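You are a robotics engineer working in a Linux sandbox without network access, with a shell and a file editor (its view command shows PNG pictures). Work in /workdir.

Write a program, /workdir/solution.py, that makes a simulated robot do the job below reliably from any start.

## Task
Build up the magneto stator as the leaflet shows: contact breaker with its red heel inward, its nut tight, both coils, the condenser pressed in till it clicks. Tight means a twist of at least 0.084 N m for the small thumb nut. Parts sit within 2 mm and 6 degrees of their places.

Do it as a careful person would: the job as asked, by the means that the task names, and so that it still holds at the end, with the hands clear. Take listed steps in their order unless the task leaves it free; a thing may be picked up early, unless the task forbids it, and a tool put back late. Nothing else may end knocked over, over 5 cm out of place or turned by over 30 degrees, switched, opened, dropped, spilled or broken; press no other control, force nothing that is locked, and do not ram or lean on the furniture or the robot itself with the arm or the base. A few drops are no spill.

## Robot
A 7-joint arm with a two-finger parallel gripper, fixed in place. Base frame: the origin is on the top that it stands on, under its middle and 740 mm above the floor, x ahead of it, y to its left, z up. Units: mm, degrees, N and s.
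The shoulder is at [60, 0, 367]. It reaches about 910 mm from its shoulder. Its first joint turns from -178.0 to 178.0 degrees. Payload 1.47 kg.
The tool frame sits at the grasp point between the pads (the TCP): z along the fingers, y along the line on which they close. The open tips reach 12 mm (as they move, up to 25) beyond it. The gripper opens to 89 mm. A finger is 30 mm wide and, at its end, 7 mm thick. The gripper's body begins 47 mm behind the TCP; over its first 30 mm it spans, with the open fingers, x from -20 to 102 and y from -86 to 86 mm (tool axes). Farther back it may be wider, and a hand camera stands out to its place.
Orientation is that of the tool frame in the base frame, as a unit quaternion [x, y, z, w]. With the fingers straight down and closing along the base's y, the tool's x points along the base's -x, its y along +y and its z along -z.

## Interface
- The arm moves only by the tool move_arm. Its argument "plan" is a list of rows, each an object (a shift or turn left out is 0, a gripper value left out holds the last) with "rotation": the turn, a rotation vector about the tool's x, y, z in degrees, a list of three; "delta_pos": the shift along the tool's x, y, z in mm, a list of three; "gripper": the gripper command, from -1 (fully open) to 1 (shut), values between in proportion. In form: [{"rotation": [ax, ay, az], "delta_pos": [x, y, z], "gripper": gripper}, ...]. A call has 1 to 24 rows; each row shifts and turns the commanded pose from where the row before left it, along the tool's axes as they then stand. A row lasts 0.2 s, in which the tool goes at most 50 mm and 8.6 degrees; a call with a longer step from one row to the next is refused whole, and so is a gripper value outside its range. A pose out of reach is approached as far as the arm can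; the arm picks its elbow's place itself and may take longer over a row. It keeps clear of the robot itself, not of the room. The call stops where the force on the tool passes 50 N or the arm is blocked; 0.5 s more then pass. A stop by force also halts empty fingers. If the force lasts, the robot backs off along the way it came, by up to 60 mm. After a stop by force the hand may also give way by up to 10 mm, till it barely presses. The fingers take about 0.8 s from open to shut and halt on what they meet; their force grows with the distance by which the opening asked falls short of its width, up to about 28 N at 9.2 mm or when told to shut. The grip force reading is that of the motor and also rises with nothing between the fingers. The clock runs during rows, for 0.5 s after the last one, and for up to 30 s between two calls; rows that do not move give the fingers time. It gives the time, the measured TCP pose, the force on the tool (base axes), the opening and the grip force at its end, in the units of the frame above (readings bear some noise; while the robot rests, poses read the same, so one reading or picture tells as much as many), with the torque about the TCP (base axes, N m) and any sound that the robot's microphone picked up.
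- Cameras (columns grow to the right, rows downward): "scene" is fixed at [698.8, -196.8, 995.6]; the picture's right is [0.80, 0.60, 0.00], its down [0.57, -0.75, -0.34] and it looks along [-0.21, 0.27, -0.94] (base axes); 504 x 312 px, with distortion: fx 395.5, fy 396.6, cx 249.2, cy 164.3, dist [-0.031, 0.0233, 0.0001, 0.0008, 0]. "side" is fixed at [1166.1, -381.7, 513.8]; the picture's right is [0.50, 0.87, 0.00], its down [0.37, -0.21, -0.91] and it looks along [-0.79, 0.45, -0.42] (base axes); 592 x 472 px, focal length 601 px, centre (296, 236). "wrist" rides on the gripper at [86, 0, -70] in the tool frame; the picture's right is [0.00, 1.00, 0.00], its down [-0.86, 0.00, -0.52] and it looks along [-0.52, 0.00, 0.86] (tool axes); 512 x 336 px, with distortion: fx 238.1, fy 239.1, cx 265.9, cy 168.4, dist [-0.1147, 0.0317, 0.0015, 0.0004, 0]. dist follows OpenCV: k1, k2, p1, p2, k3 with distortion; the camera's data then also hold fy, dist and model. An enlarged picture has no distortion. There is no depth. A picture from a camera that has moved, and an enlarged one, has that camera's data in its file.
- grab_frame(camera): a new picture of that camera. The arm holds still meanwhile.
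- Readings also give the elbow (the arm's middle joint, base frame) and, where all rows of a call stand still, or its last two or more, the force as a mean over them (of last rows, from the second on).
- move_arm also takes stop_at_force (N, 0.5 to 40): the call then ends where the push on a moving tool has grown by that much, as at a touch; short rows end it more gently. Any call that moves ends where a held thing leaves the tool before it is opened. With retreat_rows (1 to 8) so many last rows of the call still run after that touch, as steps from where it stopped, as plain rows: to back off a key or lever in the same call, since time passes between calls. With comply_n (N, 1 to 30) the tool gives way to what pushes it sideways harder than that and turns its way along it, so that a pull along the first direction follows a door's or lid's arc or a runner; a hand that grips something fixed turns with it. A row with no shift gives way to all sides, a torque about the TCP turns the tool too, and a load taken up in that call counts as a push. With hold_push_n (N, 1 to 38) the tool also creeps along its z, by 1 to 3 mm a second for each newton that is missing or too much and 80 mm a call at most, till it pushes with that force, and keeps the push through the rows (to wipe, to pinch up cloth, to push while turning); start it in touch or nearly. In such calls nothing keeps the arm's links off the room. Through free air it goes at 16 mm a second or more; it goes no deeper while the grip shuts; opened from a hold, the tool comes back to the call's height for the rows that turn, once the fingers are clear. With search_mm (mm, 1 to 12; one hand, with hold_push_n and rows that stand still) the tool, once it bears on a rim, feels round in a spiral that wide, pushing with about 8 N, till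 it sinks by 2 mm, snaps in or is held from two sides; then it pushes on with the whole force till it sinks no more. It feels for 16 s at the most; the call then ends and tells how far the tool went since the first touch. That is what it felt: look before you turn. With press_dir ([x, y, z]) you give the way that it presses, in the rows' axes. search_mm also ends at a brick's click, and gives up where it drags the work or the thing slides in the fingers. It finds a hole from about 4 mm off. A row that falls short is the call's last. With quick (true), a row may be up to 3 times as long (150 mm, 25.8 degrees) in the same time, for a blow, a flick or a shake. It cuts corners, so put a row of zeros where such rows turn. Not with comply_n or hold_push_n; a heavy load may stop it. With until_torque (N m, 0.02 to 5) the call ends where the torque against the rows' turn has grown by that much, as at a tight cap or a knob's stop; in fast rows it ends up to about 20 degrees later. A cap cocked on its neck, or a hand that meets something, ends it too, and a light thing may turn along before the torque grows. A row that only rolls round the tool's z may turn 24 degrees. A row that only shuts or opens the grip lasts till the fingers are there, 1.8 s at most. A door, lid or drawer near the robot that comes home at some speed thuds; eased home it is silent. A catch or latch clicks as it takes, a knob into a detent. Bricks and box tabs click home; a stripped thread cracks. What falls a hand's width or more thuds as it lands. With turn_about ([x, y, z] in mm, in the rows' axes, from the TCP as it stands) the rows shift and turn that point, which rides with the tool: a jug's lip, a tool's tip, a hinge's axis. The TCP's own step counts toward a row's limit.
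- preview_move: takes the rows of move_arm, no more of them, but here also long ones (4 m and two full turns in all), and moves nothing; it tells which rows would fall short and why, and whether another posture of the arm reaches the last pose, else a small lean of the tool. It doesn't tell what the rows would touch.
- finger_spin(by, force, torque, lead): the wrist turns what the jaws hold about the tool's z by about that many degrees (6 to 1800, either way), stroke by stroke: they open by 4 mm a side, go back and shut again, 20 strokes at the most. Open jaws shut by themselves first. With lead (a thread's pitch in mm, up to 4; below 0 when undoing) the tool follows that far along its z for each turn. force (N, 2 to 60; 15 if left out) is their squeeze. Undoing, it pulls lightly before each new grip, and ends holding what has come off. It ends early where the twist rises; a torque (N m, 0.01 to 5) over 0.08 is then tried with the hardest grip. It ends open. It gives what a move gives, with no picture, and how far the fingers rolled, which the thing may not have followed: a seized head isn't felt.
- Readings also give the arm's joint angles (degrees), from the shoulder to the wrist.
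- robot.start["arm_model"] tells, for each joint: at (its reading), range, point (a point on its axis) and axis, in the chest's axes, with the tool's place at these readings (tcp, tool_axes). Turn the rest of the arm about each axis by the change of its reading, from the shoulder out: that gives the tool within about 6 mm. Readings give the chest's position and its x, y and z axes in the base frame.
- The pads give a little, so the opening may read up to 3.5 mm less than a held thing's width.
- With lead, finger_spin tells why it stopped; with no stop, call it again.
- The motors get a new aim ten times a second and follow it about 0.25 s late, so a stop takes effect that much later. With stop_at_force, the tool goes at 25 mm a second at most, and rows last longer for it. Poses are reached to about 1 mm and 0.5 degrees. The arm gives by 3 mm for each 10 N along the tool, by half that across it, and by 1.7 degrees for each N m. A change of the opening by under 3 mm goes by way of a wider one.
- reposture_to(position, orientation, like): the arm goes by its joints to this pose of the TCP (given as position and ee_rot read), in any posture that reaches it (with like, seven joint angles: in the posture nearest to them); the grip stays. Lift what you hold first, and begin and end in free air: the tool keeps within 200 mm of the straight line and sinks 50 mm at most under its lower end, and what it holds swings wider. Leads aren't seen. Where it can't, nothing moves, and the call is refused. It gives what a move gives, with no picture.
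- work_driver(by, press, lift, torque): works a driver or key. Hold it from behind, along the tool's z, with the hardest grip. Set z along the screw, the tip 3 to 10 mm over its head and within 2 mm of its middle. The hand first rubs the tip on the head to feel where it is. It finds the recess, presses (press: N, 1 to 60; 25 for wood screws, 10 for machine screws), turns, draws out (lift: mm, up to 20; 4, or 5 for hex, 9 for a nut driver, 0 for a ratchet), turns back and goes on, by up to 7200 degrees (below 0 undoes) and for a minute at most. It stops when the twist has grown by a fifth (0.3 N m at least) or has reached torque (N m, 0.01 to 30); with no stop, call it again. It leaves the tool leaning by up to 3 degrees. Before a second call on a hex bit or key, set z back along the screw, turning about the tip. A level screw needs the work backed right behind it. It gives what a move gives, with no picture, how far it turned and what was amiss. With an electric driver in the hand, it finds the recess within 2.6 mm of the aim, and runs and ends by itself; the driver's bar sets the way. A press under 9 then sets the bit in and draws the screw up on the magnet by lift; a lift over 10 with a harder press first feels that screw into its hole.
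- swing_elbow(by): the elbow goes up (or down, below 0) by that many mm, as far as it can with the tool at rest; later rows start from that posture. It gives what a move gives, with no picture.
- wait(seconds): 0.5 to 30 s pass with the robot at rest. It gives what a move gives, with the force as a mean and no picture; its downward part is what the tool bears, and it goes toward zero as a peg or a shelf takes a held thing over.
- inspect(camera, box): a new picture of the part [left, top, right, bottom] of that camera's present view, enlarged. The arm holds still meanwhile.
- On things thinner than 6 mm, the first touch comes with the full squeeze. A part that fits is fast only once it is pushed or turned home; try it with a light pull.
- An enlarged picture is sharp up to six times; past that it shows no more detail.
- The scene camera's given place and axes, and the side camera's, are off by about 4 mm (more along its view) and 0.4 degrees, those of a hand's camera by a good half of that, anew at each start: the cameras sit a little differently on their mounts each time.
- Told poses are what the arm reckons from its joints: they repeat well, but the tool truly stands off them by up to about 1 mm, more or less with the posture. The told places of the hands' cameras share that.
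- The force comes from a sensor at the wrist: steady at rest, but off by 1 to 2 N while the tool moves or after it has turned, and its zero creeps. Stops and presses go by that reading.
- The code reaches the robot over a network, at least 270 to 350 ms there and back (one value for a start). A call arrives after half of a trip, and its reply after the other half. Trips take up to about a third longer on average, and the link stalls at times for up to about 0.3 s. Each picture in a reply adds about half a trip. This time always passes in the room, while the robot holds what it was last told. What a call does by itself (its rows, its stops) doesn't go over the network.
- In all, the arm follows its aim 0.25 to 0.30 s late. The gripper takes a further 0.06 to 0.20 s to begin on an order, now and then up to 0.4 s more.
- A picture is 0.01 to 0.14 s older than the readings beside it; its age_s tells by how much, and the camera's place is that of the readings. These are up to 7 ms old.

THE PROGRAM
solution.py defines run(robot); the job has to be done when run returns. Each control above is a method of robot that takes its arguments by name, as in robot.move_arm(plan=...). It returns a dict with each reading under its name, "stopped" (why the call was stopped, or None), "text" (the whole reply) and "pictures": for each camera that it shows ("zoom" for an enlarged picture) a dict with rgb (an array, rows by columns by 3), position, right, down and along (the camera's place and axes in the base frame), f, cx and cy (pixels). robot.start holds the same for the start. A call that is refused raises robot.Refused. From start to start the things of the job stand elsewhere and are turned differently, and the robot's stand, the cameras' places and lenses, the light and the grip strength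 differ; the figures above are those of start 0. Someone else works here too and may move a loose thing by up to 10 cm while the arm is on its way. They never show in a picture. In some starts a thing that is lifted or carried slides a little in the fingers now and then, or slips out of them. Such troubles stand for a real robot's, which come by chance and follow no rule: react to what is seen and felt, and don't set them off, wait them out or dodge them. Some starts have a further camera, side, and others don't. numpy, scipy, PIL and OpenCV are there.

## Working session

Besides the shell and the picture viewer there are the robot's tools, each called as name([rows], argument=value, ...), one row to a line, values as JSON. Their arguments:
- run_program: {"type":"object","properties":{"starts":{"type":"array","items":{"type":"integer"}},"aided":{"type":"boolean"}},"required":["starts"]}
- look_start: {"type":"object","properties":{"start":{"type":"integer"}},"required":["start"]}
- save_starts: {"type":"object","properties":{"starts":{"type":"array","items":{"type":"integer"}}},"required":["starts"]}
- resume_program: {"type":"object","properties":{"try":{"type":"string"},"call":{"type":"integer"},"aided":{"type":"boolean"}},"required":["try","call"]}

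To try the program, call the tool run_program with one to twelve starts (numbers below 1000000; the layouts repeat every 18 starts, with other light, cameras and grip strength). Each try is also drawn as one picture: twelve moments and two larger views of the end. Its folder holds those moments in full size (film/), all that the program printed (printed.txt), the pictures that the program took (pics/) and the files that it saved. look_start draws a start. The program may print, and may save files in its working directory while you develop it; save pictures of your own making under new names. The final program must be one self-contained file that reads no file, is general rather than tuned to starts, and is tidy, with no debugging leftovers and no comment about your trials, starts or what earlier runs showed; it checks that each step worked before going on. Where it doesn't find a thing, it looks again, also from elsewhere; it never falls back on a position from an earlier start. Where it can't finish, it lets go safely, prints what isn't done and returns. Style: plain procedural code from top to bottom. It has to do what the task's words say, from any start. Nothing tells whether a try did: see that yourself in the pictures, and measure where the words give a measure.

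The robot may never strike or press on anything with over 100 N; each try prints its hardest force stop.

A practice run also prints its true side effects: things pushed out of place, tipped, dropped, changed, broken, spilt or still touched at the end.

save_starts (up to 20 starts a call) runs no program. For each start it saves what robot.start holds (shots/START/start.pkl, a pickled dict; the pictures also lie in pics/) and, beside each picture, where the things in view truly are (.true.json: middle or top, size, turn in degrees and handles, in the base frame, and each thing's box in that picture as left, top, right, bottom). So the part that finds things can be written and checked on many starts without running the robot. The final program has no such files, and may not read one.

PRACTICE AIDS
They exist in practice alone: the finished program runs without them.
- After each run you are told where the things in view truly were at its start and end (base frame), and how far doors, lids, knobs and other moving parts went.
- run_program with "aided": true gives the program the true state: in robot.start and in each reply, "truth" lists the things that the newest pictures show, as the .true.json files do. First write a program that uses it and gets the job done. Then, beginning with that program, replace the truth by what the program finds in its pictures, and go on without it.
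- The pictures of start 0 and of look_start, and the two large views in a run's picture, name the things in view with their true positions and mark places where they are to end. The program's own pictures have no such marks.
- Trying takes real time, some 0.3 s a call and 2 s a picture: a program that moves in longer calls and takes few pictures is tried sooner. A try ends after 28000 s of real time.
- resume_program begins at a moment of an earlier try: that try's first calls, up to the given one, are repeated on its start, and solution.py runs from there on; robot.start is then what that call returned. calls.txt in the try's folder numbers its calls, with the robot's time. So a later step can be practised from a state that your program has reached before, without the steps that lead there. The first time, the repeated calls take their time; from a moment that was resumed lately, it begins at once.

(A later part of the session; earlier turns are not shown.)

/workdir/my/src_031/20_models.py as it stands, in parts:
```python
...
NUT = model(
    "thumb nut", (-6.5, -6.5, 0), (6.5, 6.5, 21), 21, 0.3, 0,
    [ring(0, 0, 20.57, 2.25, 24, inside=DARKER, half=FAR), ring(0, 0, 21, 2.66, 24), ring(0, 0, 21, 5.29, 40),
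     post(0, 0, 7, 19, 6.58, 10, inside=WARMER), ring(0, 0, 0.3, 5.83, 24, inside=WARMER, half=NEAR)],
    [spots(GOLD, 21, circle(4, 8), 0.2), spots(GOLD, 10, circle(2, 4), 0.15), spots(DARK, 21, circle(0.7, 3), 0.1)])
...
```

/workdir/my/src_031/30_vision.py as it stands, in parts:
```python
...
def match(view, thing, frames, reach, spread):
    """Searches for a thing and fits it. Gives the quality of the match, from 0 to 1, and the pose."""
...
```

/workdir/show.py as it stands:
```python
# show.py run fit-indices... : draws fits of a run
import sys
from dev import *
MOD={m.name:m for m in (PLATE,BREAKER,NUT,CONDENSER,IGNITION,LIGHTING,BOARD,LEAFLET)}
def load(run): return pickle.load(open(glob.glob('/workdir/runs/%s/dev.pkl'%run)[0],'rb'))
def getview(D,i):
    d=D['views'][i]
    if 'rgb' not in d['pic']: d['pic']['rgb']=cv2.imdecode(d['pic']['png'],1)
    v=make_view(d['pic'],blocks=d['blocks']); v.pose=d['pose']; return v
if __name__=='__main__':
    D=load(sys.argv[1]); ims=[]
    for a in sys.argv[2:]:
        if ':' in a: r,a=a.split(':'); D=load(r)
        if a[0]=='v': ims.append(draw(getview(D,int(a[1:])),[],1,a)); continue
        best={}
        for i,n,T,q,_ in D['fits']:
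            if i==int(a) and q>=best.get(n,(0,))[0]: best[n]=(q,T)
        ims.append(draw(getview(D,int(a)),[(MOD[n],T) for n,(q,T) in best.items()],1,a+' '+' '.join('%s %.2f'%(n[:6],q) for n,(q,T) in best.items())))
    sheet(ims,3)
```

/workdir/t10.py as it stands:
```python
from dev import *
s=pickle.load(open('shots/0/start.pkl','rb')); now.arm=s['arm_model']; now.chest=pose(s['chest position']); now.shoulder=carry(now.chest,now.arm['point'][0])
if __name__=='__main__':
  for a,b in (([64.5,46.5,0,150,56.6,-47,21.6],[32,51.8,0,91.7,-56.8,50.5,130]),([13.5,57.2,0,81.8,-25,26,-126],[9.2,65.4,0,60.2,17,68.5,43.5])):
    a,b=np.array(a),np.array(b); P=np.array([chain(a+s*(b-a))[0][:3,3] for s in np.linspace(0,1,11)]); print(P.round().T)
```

View /workdir/my/a.png

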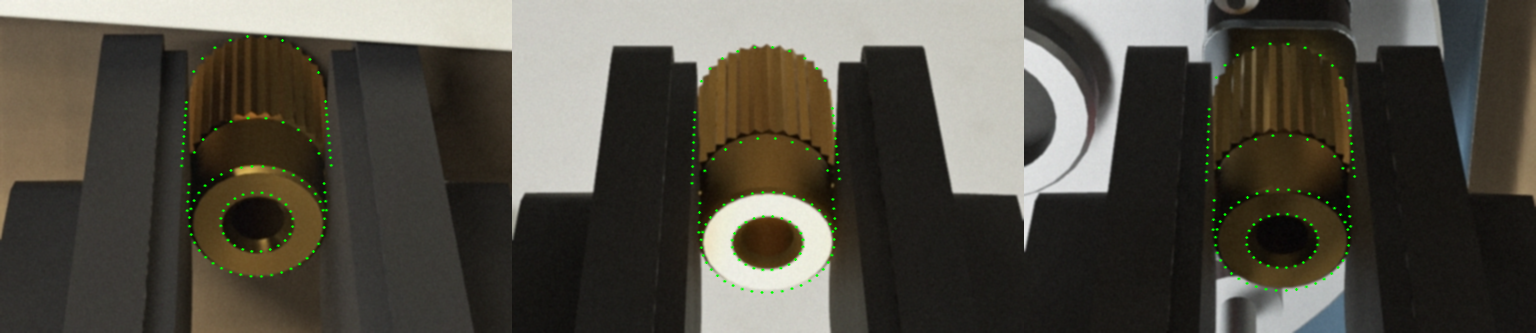

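```bash
cd /workdir; cat > t23.py <<'E'
from t10 import *
from show import load,getview
import re,dev
dev.note=lambda *a:None
# corpus of examine triples with a standing nut
C=[]
for f in sorted(glob.glob('runs/02[459]_*/dev.txt')+glob.glob('runs/03*/dev.txt')):
    L=open(f).read().split('\n'); D=None
    for k,l in enumerate(L):
        m=re.match(r'\[v(\d+)\] examine thumb nut (\d) (\S+) \[(.*)\]',l)
        if not m: continue
        run=f.split('/')[1]; IS=[x for x in L[k:k+6] if 'IS thumb' in x]; tilt=int(re.search(r', (\d+)\)',IS[0]).group(1)) if IS and 'None' not in IS[0] else -1
        D=D or load(run); i=int(m.group(1))
        if D['views'][i]['pic']['png'] is None: continue
        C.append((run,i,int(m.group(2)),tilt,np.array(m.group(4).split(),float),[getview(D,i+j) for j in(-2,-1,0)]))
H=[]
for run in ('032_start16','032_start1','031_start2028','031_start2029','031_start2032','031_start2034','030_start2024','030_start2019'):
    D=load(run)
    for m in re.finditer(r'\[v(\d+)\] (held|spot) thumb nut (3 )?(0\.\d\d) ',open('runs/%s/dev.txt'%run).read()):
        i=int(m.group(1)); T=[T for j,n,T,q,_ in D['fits'] if j==i and n==NUT.name][-1]; H.append((run,i,m.group(2),float(m.group(4)),T,getview(D,i)))
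pickle.dump((C,H),open('/tmp/nut.pkl','wb')); print(len(C),len(H),[(c[0][4:],c[1],c[2],c[3]) for c in C])
E
python3 t23.py
```

```text
Traceback (most recent call last):
  File "/workdir/t23.py", line 14, in <module>
    if D['views'][i]['pic']['png'] is None: continue
       ~~~~~~~~~~~~~~~~~~~~^^^^^^^
KeyError: 'png'
```

```bash
cd /workdir && ls && wc -l src/* && cat build.sh && cat t22.py && cat t23.py
```

```text
__pycache__
build.sh
bundle.py
col0.py
dev.py
ed.py
fit0.py
fit1.py
fit2.py
fit3.py
fit4.py
fit5.py
fit6.py
kin0.py
lay.py
lg.sh
lib0.py
lib1.py
mc.py
mont.py
my
pics
pics.py
rect.py
res.sh
runs
shots
show.py
solution.py
src
st.py
start0
t1.py
t10.py
t11.py
t12.py
t13.py
t14.py
t15.py
t16.py
t17.py
t18.py
t19.py
t2.py
t20.py
t21.py
t22.py
t23.py
t3.py
t4.py
t4b.py
t5.py
t6.py
t7.py
t8.py
t9.py
truth.py
   72 src/10_head.py
  263 src/20_models.py
  200 src/30_vision.py
  270 src/40_arm.py
  292 src/50_find.py
  503 src/60_job.py
   42 src/90_dev.py
   12 src/91_truth.py
   39 src/95_exp.py
   25 src/96_exp.py
   43 src/97_drop.py
   16 src/98_resume.py
 1777 total
#!/bin/bash
# build.sh final | dev | truth
cd /workdir
case $1 in
 final) cat src/[1-8]*.py | grep -vE "^ *note\(" > solution.py;;
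 dev) cat src/[1-8]*.py src/90_dev.py > solution.py;;
 drop) cat src/[1-8]*.py src/90_dev.py src/97_drop.py > solution.py;;
 truth) cat src/[1-8]*.py src/90_dev.py src/91_truth.py > solution.py;;
esac
python3 -m py_compile solution.py && wc -l solution.py
from t10 import *
from show import load,getview
D=load('032_start16')
# radii and heights of the inverted nut from in-hand views
def best(i):
    return max(((q,T) for j,n,T,q,_ in D['fits'] if j==i and n==NUT.name),key=lambda x:x[0])[1]
def M(top=5.6,bore=3.0,sh=14.2,foot=1.2):
    return model(NUT.name,NUT.low,NUT.high,21,0.3,0,[ring(0,0,21,bore,24,inside=DARKER),ring(0,0,21,top,40),ring(0,0,sh,5.83,24,half=NEAR),post(0,0,2,13.5,6.58,10,inside=WARMER),post(0,0,15,20,5.83,4,inside=WARMER),ring(0,0,foot,6.4,24,inside=WARMER,half=NEAR)],[NUT.paint])
I=(80,103,104,105,128,129,130,132,134); V={i:(getview(D,i),best(i)) for i in I}
def sc(**k):
    m=M(**k); o=[]
    for v,T in V.values():
        for _ in range(2): q,T2=fit(v,m,T,T,(1.5,1,.6,1.5,.7,1.5),.4)
        o.append(q)
    return round(np.mean(o),3)
for k,vals in dict(top=(5.4,5.5,5.6,5.7,5.8),bore=(2.8,2.9,3,3.1,3.2),sh=(13.4,13.8,14.2,14.6,15),foot=(.6,1,1.4,1.8,2.2)).items(): print(k,[(v,float(sc(**{k:v}))) for v in vals])
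m=M(); sheet([draw(v,[(m,fit(v,m,T,T,(1.5,1,.6,1.5,.7,1.5),.4)[1])]) for v,T in (V[80],V[104],V[134])],3)
from t10 import *
from show import load,getview
import re,dev
dev.note=lambda *a:None
# corpus of examine triples with a standing nut
C=[]
for f in sorted(glob.glob('runs/02[459]_*/dev.txt')+glob.glob('runs/03*/dev.txt')):
    L=open(f).read().split('\n'); D=None
    for k,l in enumerate(L):
        m=re.match(r'\[v(\d+)\] examine thumb nut (\d) (\S+) \[(.*)\]',l)
        if not m: continue
        run=f.split('/')[1]; IS=[x for x in L[k:k+6] if 'IS thumb' in x]; tilt=int(re.search(r', (\d+)\)',IS[0]).group(1)) if IS and 'None' not in IS[0] else -1
        D=D or load(run); i=int(m.group(1))
        if D['views'][i]['pic']['png'] is None: continue
        C.append((run,i,int(m.group(2)),tilt,np.array(m.group(4).split(),float),[getview(D,i+j) for j in(-2,-1,0)]))
H=[]
for run in ('032_start16','032_start1','031_start2028','031_start2029','031_start2032','031_start2034','030_start2024','030_start2019'):
    D=load(run)
    for m in re.finditer(r'\[v(\d+)\] (held|spot) thumb nut (3 )?(0\.\d\d) ',open('runs/%s/dev.txt'%run).read()):
        i=int(m.group(1)); T=[T for j,n,T,q,_ in D['fits'] if j==i and n==NUT.name][-1]; H.append((run,i,m.group(2),float(m.group(4)),T,getview(D,i)))
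pickle.dump((C,H),open('/tmp/nut.pkl','wb')); print(len(C),len(H),[(c[0][4:],c[1],c[2],c[3]) for c in C])
```

```bash
cd /workdir && cat src/10_head.py src/20_models.py
```

```text
"""Builds up the magneto stator: breaker, thumb nut, condenser, ignition coil, lighting coil.

The order is that of the leaflet's steps. Lengths are in mm and angles in degrees. A pose is a 4 x 4 matrix.
Each thing has a model of edges and coloured spots, which is searched for in a picture and then fitted to it.
A step that does not work raises Trouble; the hand then gets clear, looks again and takes the step anew.
"""
from functools import cache
from itertools import product
from operator import itemgetter
from types import SimpleNamespace

import cv2
import numpy as np
from scipy.optimize import least_squares
from scipy.spatial.transform import Rotation

inv = np.linalg.inv
norm = np.linalg.norm
by_first = itemgetter(0)
UP = np.array([0.0, 0.0, 1.0])


# ---------------------------------------------------------------- geometry

def pose(at=(0, 0, 0), turn=(0, 0, 0)):
    """The pose with a given place and rotation vector."""
    result = np.eye(4)
    result[:3, :3] = Rotation.from_rotvec(np.radians(turn)).as_matrix()
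    result[:3, 3] = at
    return result


def flat_pose(x, y, z, yaw=0.0):
    return pose((x, y, z), (0, 0, yaw))


def raised(frame, height):
    return pose((0, 0, height)) @ frame


def carry(frame, points):
    """Points given in a frame, as seen from outside it."""
    return np.asarray(points, float) @ frame[:3, :3].T + frame[:3, 3]


def turn_of(frame):
    return np.degrees(Rotation.from_matrix(frame[:3, :3]).as_rotvec())


def yaw_of(frame):
    return np.degrees(np.arctan2(frame[1, 0], frame[0, 0]))


def tilt_of(frame):
    return np.degrees(np.arccos(np.clip(frame[2, 2], -1, 1)))


def alike(frame, other, distance, angle):
    return norm(frame[:3, 3] - other[:3, 3]) < distance and norm(turn_of(inv(frame) @ other)) < angle


def unit(vectors):
    return vectors / (norm(vectors, axis=-1, keepdims=True) + 1e-12)


def ramp(value, zero, one):
    return np.clip((value - zero) / (one - zero), 0, 1)


def box_corners(low, high):
    return np.array([(x, y, z) for x in (low[0], high[0]) for y in (low[1], high[1]) for z in (low[2], high[2])], float)


# ---------------------------------------------------------------- models of the things

LEVELS = TABLE, BOARD_TOP, RAILS, DISC = 0, 20, 27, 31
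BLUE, GOLD, RED, GREY, DARK, WHITE, DULL = range(7)
NEAR, FAR = 1, -1
ANY, BRIGHTER, DARKER = (0, 0, 0), (0.7, 0.6, 0.3), (-0.58, -0.58, -0.58)
WARMER, COOLER, REDDER = (0.7, 0.1, -0.8), (-0.7, -0.1, 0.8), (0.8, -0.5, -0.3)


def edge(points, tangents, inside=ANY, weight=1.0, bulge=0.0, half=0, face=0):
    """Edge samples. Outlines run anticlockwise, and `inside` tells how the colour differs within.

    A sample with a bulge lies on a round thing's axis and stands for its silhouette.
    With `half`, an outline counts only on the side NEAR to the camera, or FAR from it.
    With `face`, it lies on the end that looks along x (1) or against it (-1), and counts only from there.
    """
    tangents = unit(np.asarray(tangents, float))
    looks = np.tile([bulge, weight, *inside], (len(points), 1))
    return np.hstack([points, tangents, looks, half * np.cross(tangents, UP) + (face, 0, 0)])


def ring(x, y, z, radius, count, **look):
    angle = (np.arange(count) + 0.5) * 2 * np.pi / count
    c, s = np.cos(angle), np.sin(angle)
    return edge(np.c_[x + radius * c, y + radius * s, z + 0 * c], np.c_[-s, c, 0 * c], **look)


def line(start, end, count, **look):
    start, end = np.array(start, float), np.array(end, float)
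    share = (np.arange(count)[:, None] + 0.5) / count
    return edge(start + share * (end - start), np.tile(end - start, (count, 1)), **look)


def path(corners, z, spacing, **look):
    return np.vstack([line((*a, z), (*b, z), max(1, round(norm(np.subtract(b, a)) / spacing)), **look)
                      for a, b in zip(corners, corners[1:])])


def rectangle(half_x, half_y, z, spacing, corner, **look):
    corners = []
    for quarter, (x, y) in enumerate(((1, 1), (-1, 1), (-1, -1), (1, -1))):
        for angle in np.radians(90 * quarter + np.linspace(0, 90, 1 + round(1.6 * corner / spacing + 0.6))):
            corners.append((x * (half_x - corner) + corner * np.cos(angle),
                            y * (half_y - corner) + corner * np.sin(angle)))
    return path(corners + corners[:1], z, spacing, **look)


def post(x, y, low, high, radius, count, **look):
    return np.vstack([line((x, y, low), (x, y, high), count, bulge=radius, **look),
                      line((x, y, high), (x, y, low), count, bulge=radius, **look)])


def barrel(start, end, z, radius, **look):
    """The two flanks of a round piece that lies along x."""
    return np.vstack([line((a, 0, z), (b, 0, z), round(end - start), bulge=radius, **look)
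                      for a, b in ((start, end), (end, start))])


def hoop(x, y, z, radius, count, span=360, **look):
    """An upright ring round a line along x, or the `span` of it at the top."""
    sense = look.get("face") or 1
    angle = sense * np.radians(span) * ((np.arange(count) + 0.5) / count - 0.5)
    c, s = np.cos(angle), np.sin(angle)
    return edge(np.c_[x + 0 * c, y - radius * s, z + radius * c], sense * np.c_[0 * c, -c, -s], **look)


def spots(colour, z, places, share, face=0):
    """Places of one colour, which together have that share in a match."""
    return np.array([(x, y, z, colour, share / len(places), face, 0, 0) for x, y in places], float)


def circle(radius, count, x=0.0):
    return [(x + radius * np.cos(a), radius * np.sin(a)) for a in np.arange(count) * 2 * np.pi / count]


def mirrored(places):
    return [(sx * x, sy * y) for x, y in places for sx in (-1, 1) for sy in (-1, 1)]


def model(name, low, high, top, grain, period, edges, paint, rough=()):
    """`top` is the height of the main face, `grain` the search step, `period` the turn after which
    the thing looks the same (0 if round). Rough edges serve for the search but not for the fit."""
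    return SimpleNamespace(name=name, low=np.array(low, float), high=np.array(high, float), top=top, grain=grain,
                           period=period, edges=np.vstack(edges), all_edges=np.vstack([*edges, *rough]),
                           paint=np.vstack(paint))


HEEL = [(-0.7, 9), (-3, 15.9), (-5.9, 15.9), (-8.2, 9)]


def breaker_model(side):
    """The heel points along y. It lies towards -x with the right side up (1), and towards +x upside down (-1)."""
    heel = [(side * x, y) for x, y in HEEL]
    return model(
        "contact breaker", (-15, -8.5, 0), (15, 16, 10), 10, 0.6, 360,
        [rectangle(14.95, 7.46, 10, 1.2, 3), rectangle(14.95, 7.46, 0, 1.2, 3, half=NEAR, weight=0.7),
         ring(-9 * side, 0, 10, 2.25, 20, inside=DARKER), ring(8 * side, 0, 10, 2.45, 20, inside=DARKER),
         path(heel, 9.55, 1.5)],
        [spots(RED, 9.5, [(side * x, y) for x, y in ((-4.5, 10), (-4.5, 12), (-4.5, 14), (-6, 11), (-3, 11))], 0.3),
         spots(GREY, 10, mirrored([(3, 4), (12, 4)]), 0.1)])


POLE_FACE = [(46 * np.sin(a), 25 - 46 * np.cos(a)) for a in np.radians(np.linspace(26.8, 67.8, 12))]
POLE = [(20, -5.5), *POLE_FACE, (20, 7.8)]


def coil_model(name, colour, other_colour):
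    """The holes lie along x, and the straight side faces +y. Top and bottom are alike."""
    edges = [ring(x, 0, 14.5, 2.25, 16, inside=DARKER, weight=1.5) for x in (-27, 27)]
    for outline in (POLE, [(-x, y) for x, y in POLE[::-1]]):
        edges += [path(outline, 14.5, 2), path(outline, 5.5, 3, half=NEAR, weight=0.5)]
    flanges = [line((x, -9, 20.3), (x, 9, 20.3), 8) for x in (-16.4, 16.4)]
    winding = mirrored([(3, 2), (9, 2), (3, 6), (9, 6)])
    paint = [spots(colour, 19.5, winding, 0.3), spots(other_colour, 19.5, winding, -0.2),
             spots(GREY, 14.5, [(-33, 2), (33, 2), (-25, -7), (25, -7)], 0.1)]
    return model(name, (-42.5, -16, 0), (42.5, 10, 20), 14.5, 1.2, 360, edges, paint, flanges)


PLATE = model(
    "stator plate", (-65, -56, 0), (65, 56, 52), 31, 1.5, 360,
    [ring(0, 0, 30.85, 48.6, 120, inside=BRIGHTER), ring(-43, 0, 31.1, 3, 16, inside=WARMER, weight=2),
     ring(43, 0, 31.1, 3, 16, inside=WARMER, weight=2), ring(0, 0, 35.1, 7.87, 24, inside=DARKER),
     ring(0, 0, 35, 11.14, 24, weight=0.5), ring(0, 33, 39.05, 12.47, 32), ring(0, 33, 39.05, 10.48, 28),
     *[post(x, y, 41, 50, 2, 5) for x, y in mirrored([(25, 27)])],
     rectangle(64.7, 55.75, 15.35, 5, 3, inside=COOLER, weight=0.7)],
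    [spots(BLUE, 16, mirrored([(58, 49), (58, 33), (42, 49)]), 0.25), spots(GREY, 31, circle(20, 8), 0.05),
     spots(DARK, 35, circle(3, 4), 0.05), spots(GOLD, 31, circle(1, 3, -43), 0.08),
     spots(RED, 31, circle(1, 3, 43), 0.08)])
# The plate's base, disc, boss, socket and pins as solids: low corner, high corner, rounding, the gap to keep.
PLATE.solids = [((-65, -56, 0), (65, 56, 15.4), 0, 2), ((0, 0, 0), (0, 0, 31), 48.6, 2),
                ((0, 0, 0), (0, 0, 35), 11.2, 2), ((0, 33, 0), (0, 33, 39), 12.5, 3),
                *[((x, y, 0), (x, y, 50), 2.5, 4) for x, y in mirrored([(25, 27)]) + [(-9, -31), (8, -31)]]]
BREAKER = breaker_model(1)
NUT = model(
    "thumb nut", (-6.5, -6.5, 0), (6.5, 6.5, 21), 21, 0.3, 0,
    [ring(0, 0, 20.57, 2.25, 24, inside=DARKER, half=FAR), ring(0, 0, 21, 2.66, 24), ring(0, 0, 21, 5.29, 40),
     post(0, 0, 7, 19, 6.58, 10, inside=WARMER), ring(0, 0, 0.3, 5.83, 24, inside=WARMER, half=NEAR)],
    [spots(GOLD, 21, circle(4, 8), 0.2), spots(GOLD, 10, circle(2, 4), 0.15), spots(DARK, 21, circle(0.7, 3), 0.1)])
CONDENSER = model(
    "condenser", (-9, -9, 0), (9, 9, 28), 25.6, 0.4, 0,
    [ring(0, 0, 25.62, 7.55, 48, inside=DARKER, half=FAR), ring(0, 0, 24.95, 7.55, 48, inside=DARKER, half=NEAR),
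     ring(0, 0, 27.56, 2.45, 24, inside=WARMER, half=FAR), ring(0, 0, 25.62, 2.45, 24, inside=WARMER, half=NEAR),
     ring(0, 0, 24.95, 8.45, 32, weight=0.5, half=NEAR), ring(0, 0, 24.3, 9.05, 40, weight=0.5),
     post(0, 0, 3, 22, 9.05, 12), ring(0, 0, 0.96, 9.05, 32, half=NEAR)],
    [spots(GOLD, 28, circle(0.8, 3), 0.2), spots(DARK, 25.6, circle(5.3, 8), 0.15),
     spots(GREY, 25.6, circle(6, 8), 0.1)])
IGNITION = coil_model("ignition coil", GOLD, RED)
LIGHTING = coil_model("lighting coil", RED, GOLD)
BOARD = model(
    "board", (-100, -85, 0), (100, 85, 20), 20, 4.0, 180,
    [rectangle(100, 85, 20, 6, 4, inside=BRIGHTER)],
    [spots(WHITE, 20, mirrored([(88, 73), (88, 25), (45, 73), (0, 73), (45, 25)]), 0.3),
     spots(DULL, 20, mirrored([(116, 60), (116, 20), (75, 101), (25, 101)]), 0.25)])


# The leaflet leans back from its lower edge, which runs along x. Only its lower row of pictures is modelled.
LEAFLET_FACE = pose(turn=(61, 0, 0))
LEAFLET = model(
    "leaflet", (-210, 0, 0), (210, 193, 265), 0, 6.0, 360,
    [path([(-210, 90), (-210, 0), (210, 0), (210, 90)], 0, 10, inside=BRIGHTER)],
    [spots(WHITE, 0, [(x, 10) for x in range(-190, 191, 38)] + [(x, 118) for x in (-155, -55, 45)], 0.25),
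     spots(DULL, 0, [(x, -22) for x in range(-190, 191, 38)], 0.1), spots(GREY, 0, [(-150, 60), (-50, 60)], 0.1),
     spots(DARK, 0, [(20, 62), (75, 55), (118, 40), (185, 40), (118, 95), (185, 95)], 0.15)])
for table in (LEAFLET.all_edges[:, :3], LEAFLET.all_edges[:, 3:6], LEAFLET.paint[:, :3]):
    table[:] = carry(LEAFLET_FACE, table)


def fitting(part, seat, width, grip, entry, caught, floor, push):
    """How a part is put on. Its `seat` is given on the plate, whose x points to the orange dot and whose y
    to the socket. The pads hold it `width` apart, with the middle of their tips at `grip`. It meets the plate
    `entry` over its seat and stays on by itself below `caught`. The finger tips keep above `floor`."""
    vars(part).update(seat=seat, width=width, grip=grip, entry=entry, caught=caught, floor=floor, push=push,
                      rests=[part], turn=0)
    return part


PARTS = (fitting(BREAKER, flat_pose(0, -31, 31), 24, (-2, 4, 2.5), entry=18, caught=11, floor=36, push=10),
         fitting(NUT, flat_pose(8, -31, 41), 13, (0, 0, 13), entry=8, caught=5.8, floor=53.5, push=7),
         fitting(CONDENSER, flat_pose(0, 33, 31), 18, (0, 0, 13), entry=8, caught=4, floor=36, push=14),
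         fitting(IGNITION, flat_pose(-25, 0, 32, -90), 20, (0, 0, 6.5), entry=14.5, caught=11, floor=41.5, push=10),
         fitting(LIGHTING, flat_pose(25, 0, 32, 90), 20, (0, 0, 6.5), entry=14.5, caught=11, floor=41.5, push=10))

# The radius of what the breaker and the nut rest on at first: two rails and a peg.
HOLDERS = {BREAKER.name: 22, NUT.name: 2}


# ---------------------------------------------------------------- models of parts that have fallen over

def fallen(part, rest, width, grip, lean, turn):
    """Notes another way that a part may lie, and how it is righted: the pads hold it `width` apart across its y,
    with the middle of their tips at `grip` and the hand leaning towards +x. Then +x is turned up by `turn`."""
    part.rests.append(rest)
    vars(rest).update(width=width, grip=grip, lean=lean, turn=turn)


def coil_on_edge(coil, colour, other_colour, up):
    """A coil that stands on its straight side (1) or on the tips of its poles (-1)."""
    middle = 13 - 3 * up
    rim = [(length, middle - up * y) for length, y in (POLE_FACE if up > 0 else POLE[-2:])]
    edges = [line((x, end * a[0], a[1]), (x, end * b[0], b[1]), max(1, round(abs(b[0] - a[0]) / 2)))
             for a, b in zip(rim, rim[1:]) for x, end in mirrored([(4.5, 1)])]
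    edges += [line((-4.5, end * y, z), (4.5, end * y, z), 6) for y, z in (rim[0], rim[-1]) for end in (-1, 1)]
    edges += [line((-10, y, middle + 10), (10, y, middle + 10), 10) for y in (-16.4, 16.4)]
    edges += [line((x, -14 * np.sign(x), middle + 5.5), (x, 14 * np.sign(x), middle + 5.5), 14, bulge=4, inside=WARMER)
              for x in (-5.5, 5.5)]
    edges += [hoop(4.5 * face, y, middle, 2.25, 8, inside=DARKER, face=face) for face, y in mirrored([(1, 27)])]
    winding = mirrored([(2, 3), (2, 9), (6, 3), (6, 9)])
    paint = [spots(colour, middle + 9.5, winding, 0.3), spots(other_colour, middle + 9.5, winding, -0.2),
             spots(GREY, 22, mirrored([(2, 27)]), 0.1)]
    return model(coil.name, (-10, -42.5, 0), (10, 42.5, 26), 20, 1.2, 180, edges, paint)


def breaker_on_side(roll):
    """A breaker on a narrow side. Its top face looks along x, and it is rolled about x from heel up."""
    turn = pose(turn=(roll, 0, 0))[:3, [1, 2, 0]]
    body, heel = (np.c_[rim[:, :3] @ turn.T, rim[:, 3:6] @ turn.T]
                  for rim in (rectangle(14.95, 7.46, 0, 1.5, 3), path(HEEL, 0, 1.4)))
    rim = np.vstack([body, heel])
    low, high = rim[:, :3].min(0), rim[:, :3].max(0)
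    shift = -np.array([0, (low[1] + high[1]) / 2, low[2]])

    def placed(places):
        return np.reshape(places, (-1, 2)) @ turn[1:, :2].T + shift[1:]

    def outline(samples, x, **look):
        return edge(samples[:, :3] + shift + (x, 0, 0), samples[:, 3:], **look)

    ends = [*placed(HEEL[1:3] * (abs(roll) < 100)), *body[[body[:, 1].argmin(), body[:, 1].argmax()], 1:3] + shift[1:]]
    edges = [line((-4.5, y, z), (4.5, y, z), 7) for y, z in ends]
    for face in (-1, 1):
        edges += [outline(rim[rim[:, 4] < 0.1], 5 * face), outline(body[body[:, 4] < -0.3], 3 * face, weight=0.5),
                  outline(rim[rim[:, 4] >= 0.1], 5 * face, weight=0.5, face=face),
                  *[hoop(5 * face, y, z, 2.3, 10, inside=DARKER, face=face) for y, z in placed([(-9, 0), (8, 0)])]]
    colour, marks = (RED, [(-4.5, 12), (-4.5, 15)]) if abs(roll) < 100 else (GOLD, [(0.3, -8.5), (2.3, -8.5)])
    paint = [spots(colour, z, [(x, y) for x in (-1.2, 0, 1.2)], 0.15) for y, z in placed(marks)]
    low, high = low + shift - (5, 0, 0), high + shift + (5, 0, 0)
    return model(BREAKER.name, low, high, high[2] - 4, 0.6, 360, edges, paint)


fallen(NUT, model(
    NUT.name, (-10.5, -6.5, 0), (10.5, 6.5, 13), 10, 0.35, 360,
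    [barrel(-10, -4, 6.5, 5.83, weight=2), barrel(-3, 9, 6.5, 6.55), hoop(-10.2, 0, 6.5, 5.83, 12, 130),
     hoop(-3.7, 0, 6.5, 6.3, 12, 130), hoop(9.5, 0, 6.5, 6.5, 12, 130), hoop(10.5, 0, 6.5, 2.5, 10, face=1),
     hoop(-10.5, 0, 6.5, 2.5, 10, face=-1)],
    [spots(GOLD, 12, mirrored([(2, 2.5), (7, 2.5)]), 0.3)],
    [line((-2, y, 12.3), (8, y, 12.3), 6) for y in (-3, -1, 1, 3)]), 13, (-3, 0, 0), lean=58, turn=86)
fallen(CONDENSER, model(
    CONDENSER.name, (-13, -9, 0), (15, 9, 18), 14, 0.45, 360,
    [barrel(-11, 11, 9, 9.05), hoop(-12, 0, 9, 9, 16, 130), hoop(11.3, 0, 9, 9, 16, 130),
     hoop(-13, 0, 9, 8.3, 16, face=-1), hoop(12.6, 0, 9, 7.55, 16, 130), hoop(14.5, 0, 9, 2.45, 12, 240, weight=2),
     barrel(12.6, 14.4, 9, 2.45, weight=2)],
    [spots(GREY, 17, mirrored([(3, 3), (9, 3)]), 0.15), spots(GOLD, 10, circle(0.5, 3, 14), 0.15),
     spots(GOLD, 10, circle(0.5, 3, -14.5), -0.1), spots(DARK, 11, [(12.6, -5), (12.6, 5)], 0.1, face=1),
     spots(GREY, 9, [(-13, -5), (-13, 0), (-13, 5)], 0.1, face=-1)]),
    18, (-4, 0, 0), lean=58, turn=86)
fallen(BREAKER, breaker_model(-1), 24, (-5, 4, 0), lean=58, turn=88)
for on_side in map(breaker_on_side, (0, 90, -90, -156, 138)):
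    fallen(BREAKER, on_side, 2 * on_side.high[1], (3, 0, max(0, on_side.high[2] - 20)), lean=25, turn=55)
for way_round in (1, -1):
    fallen(IGNITION, coil_on_edge(IGNITION, GOLD, RED, way_round), 33.5, (20.7, 0, 0), lean=0, turn=62)
    fallen(LIGHTING, coil_on_edge(LIGHTING, RED, GOLD, way_round), 33.5, (20.7, 0, 0), lean=0, turn=62)
```

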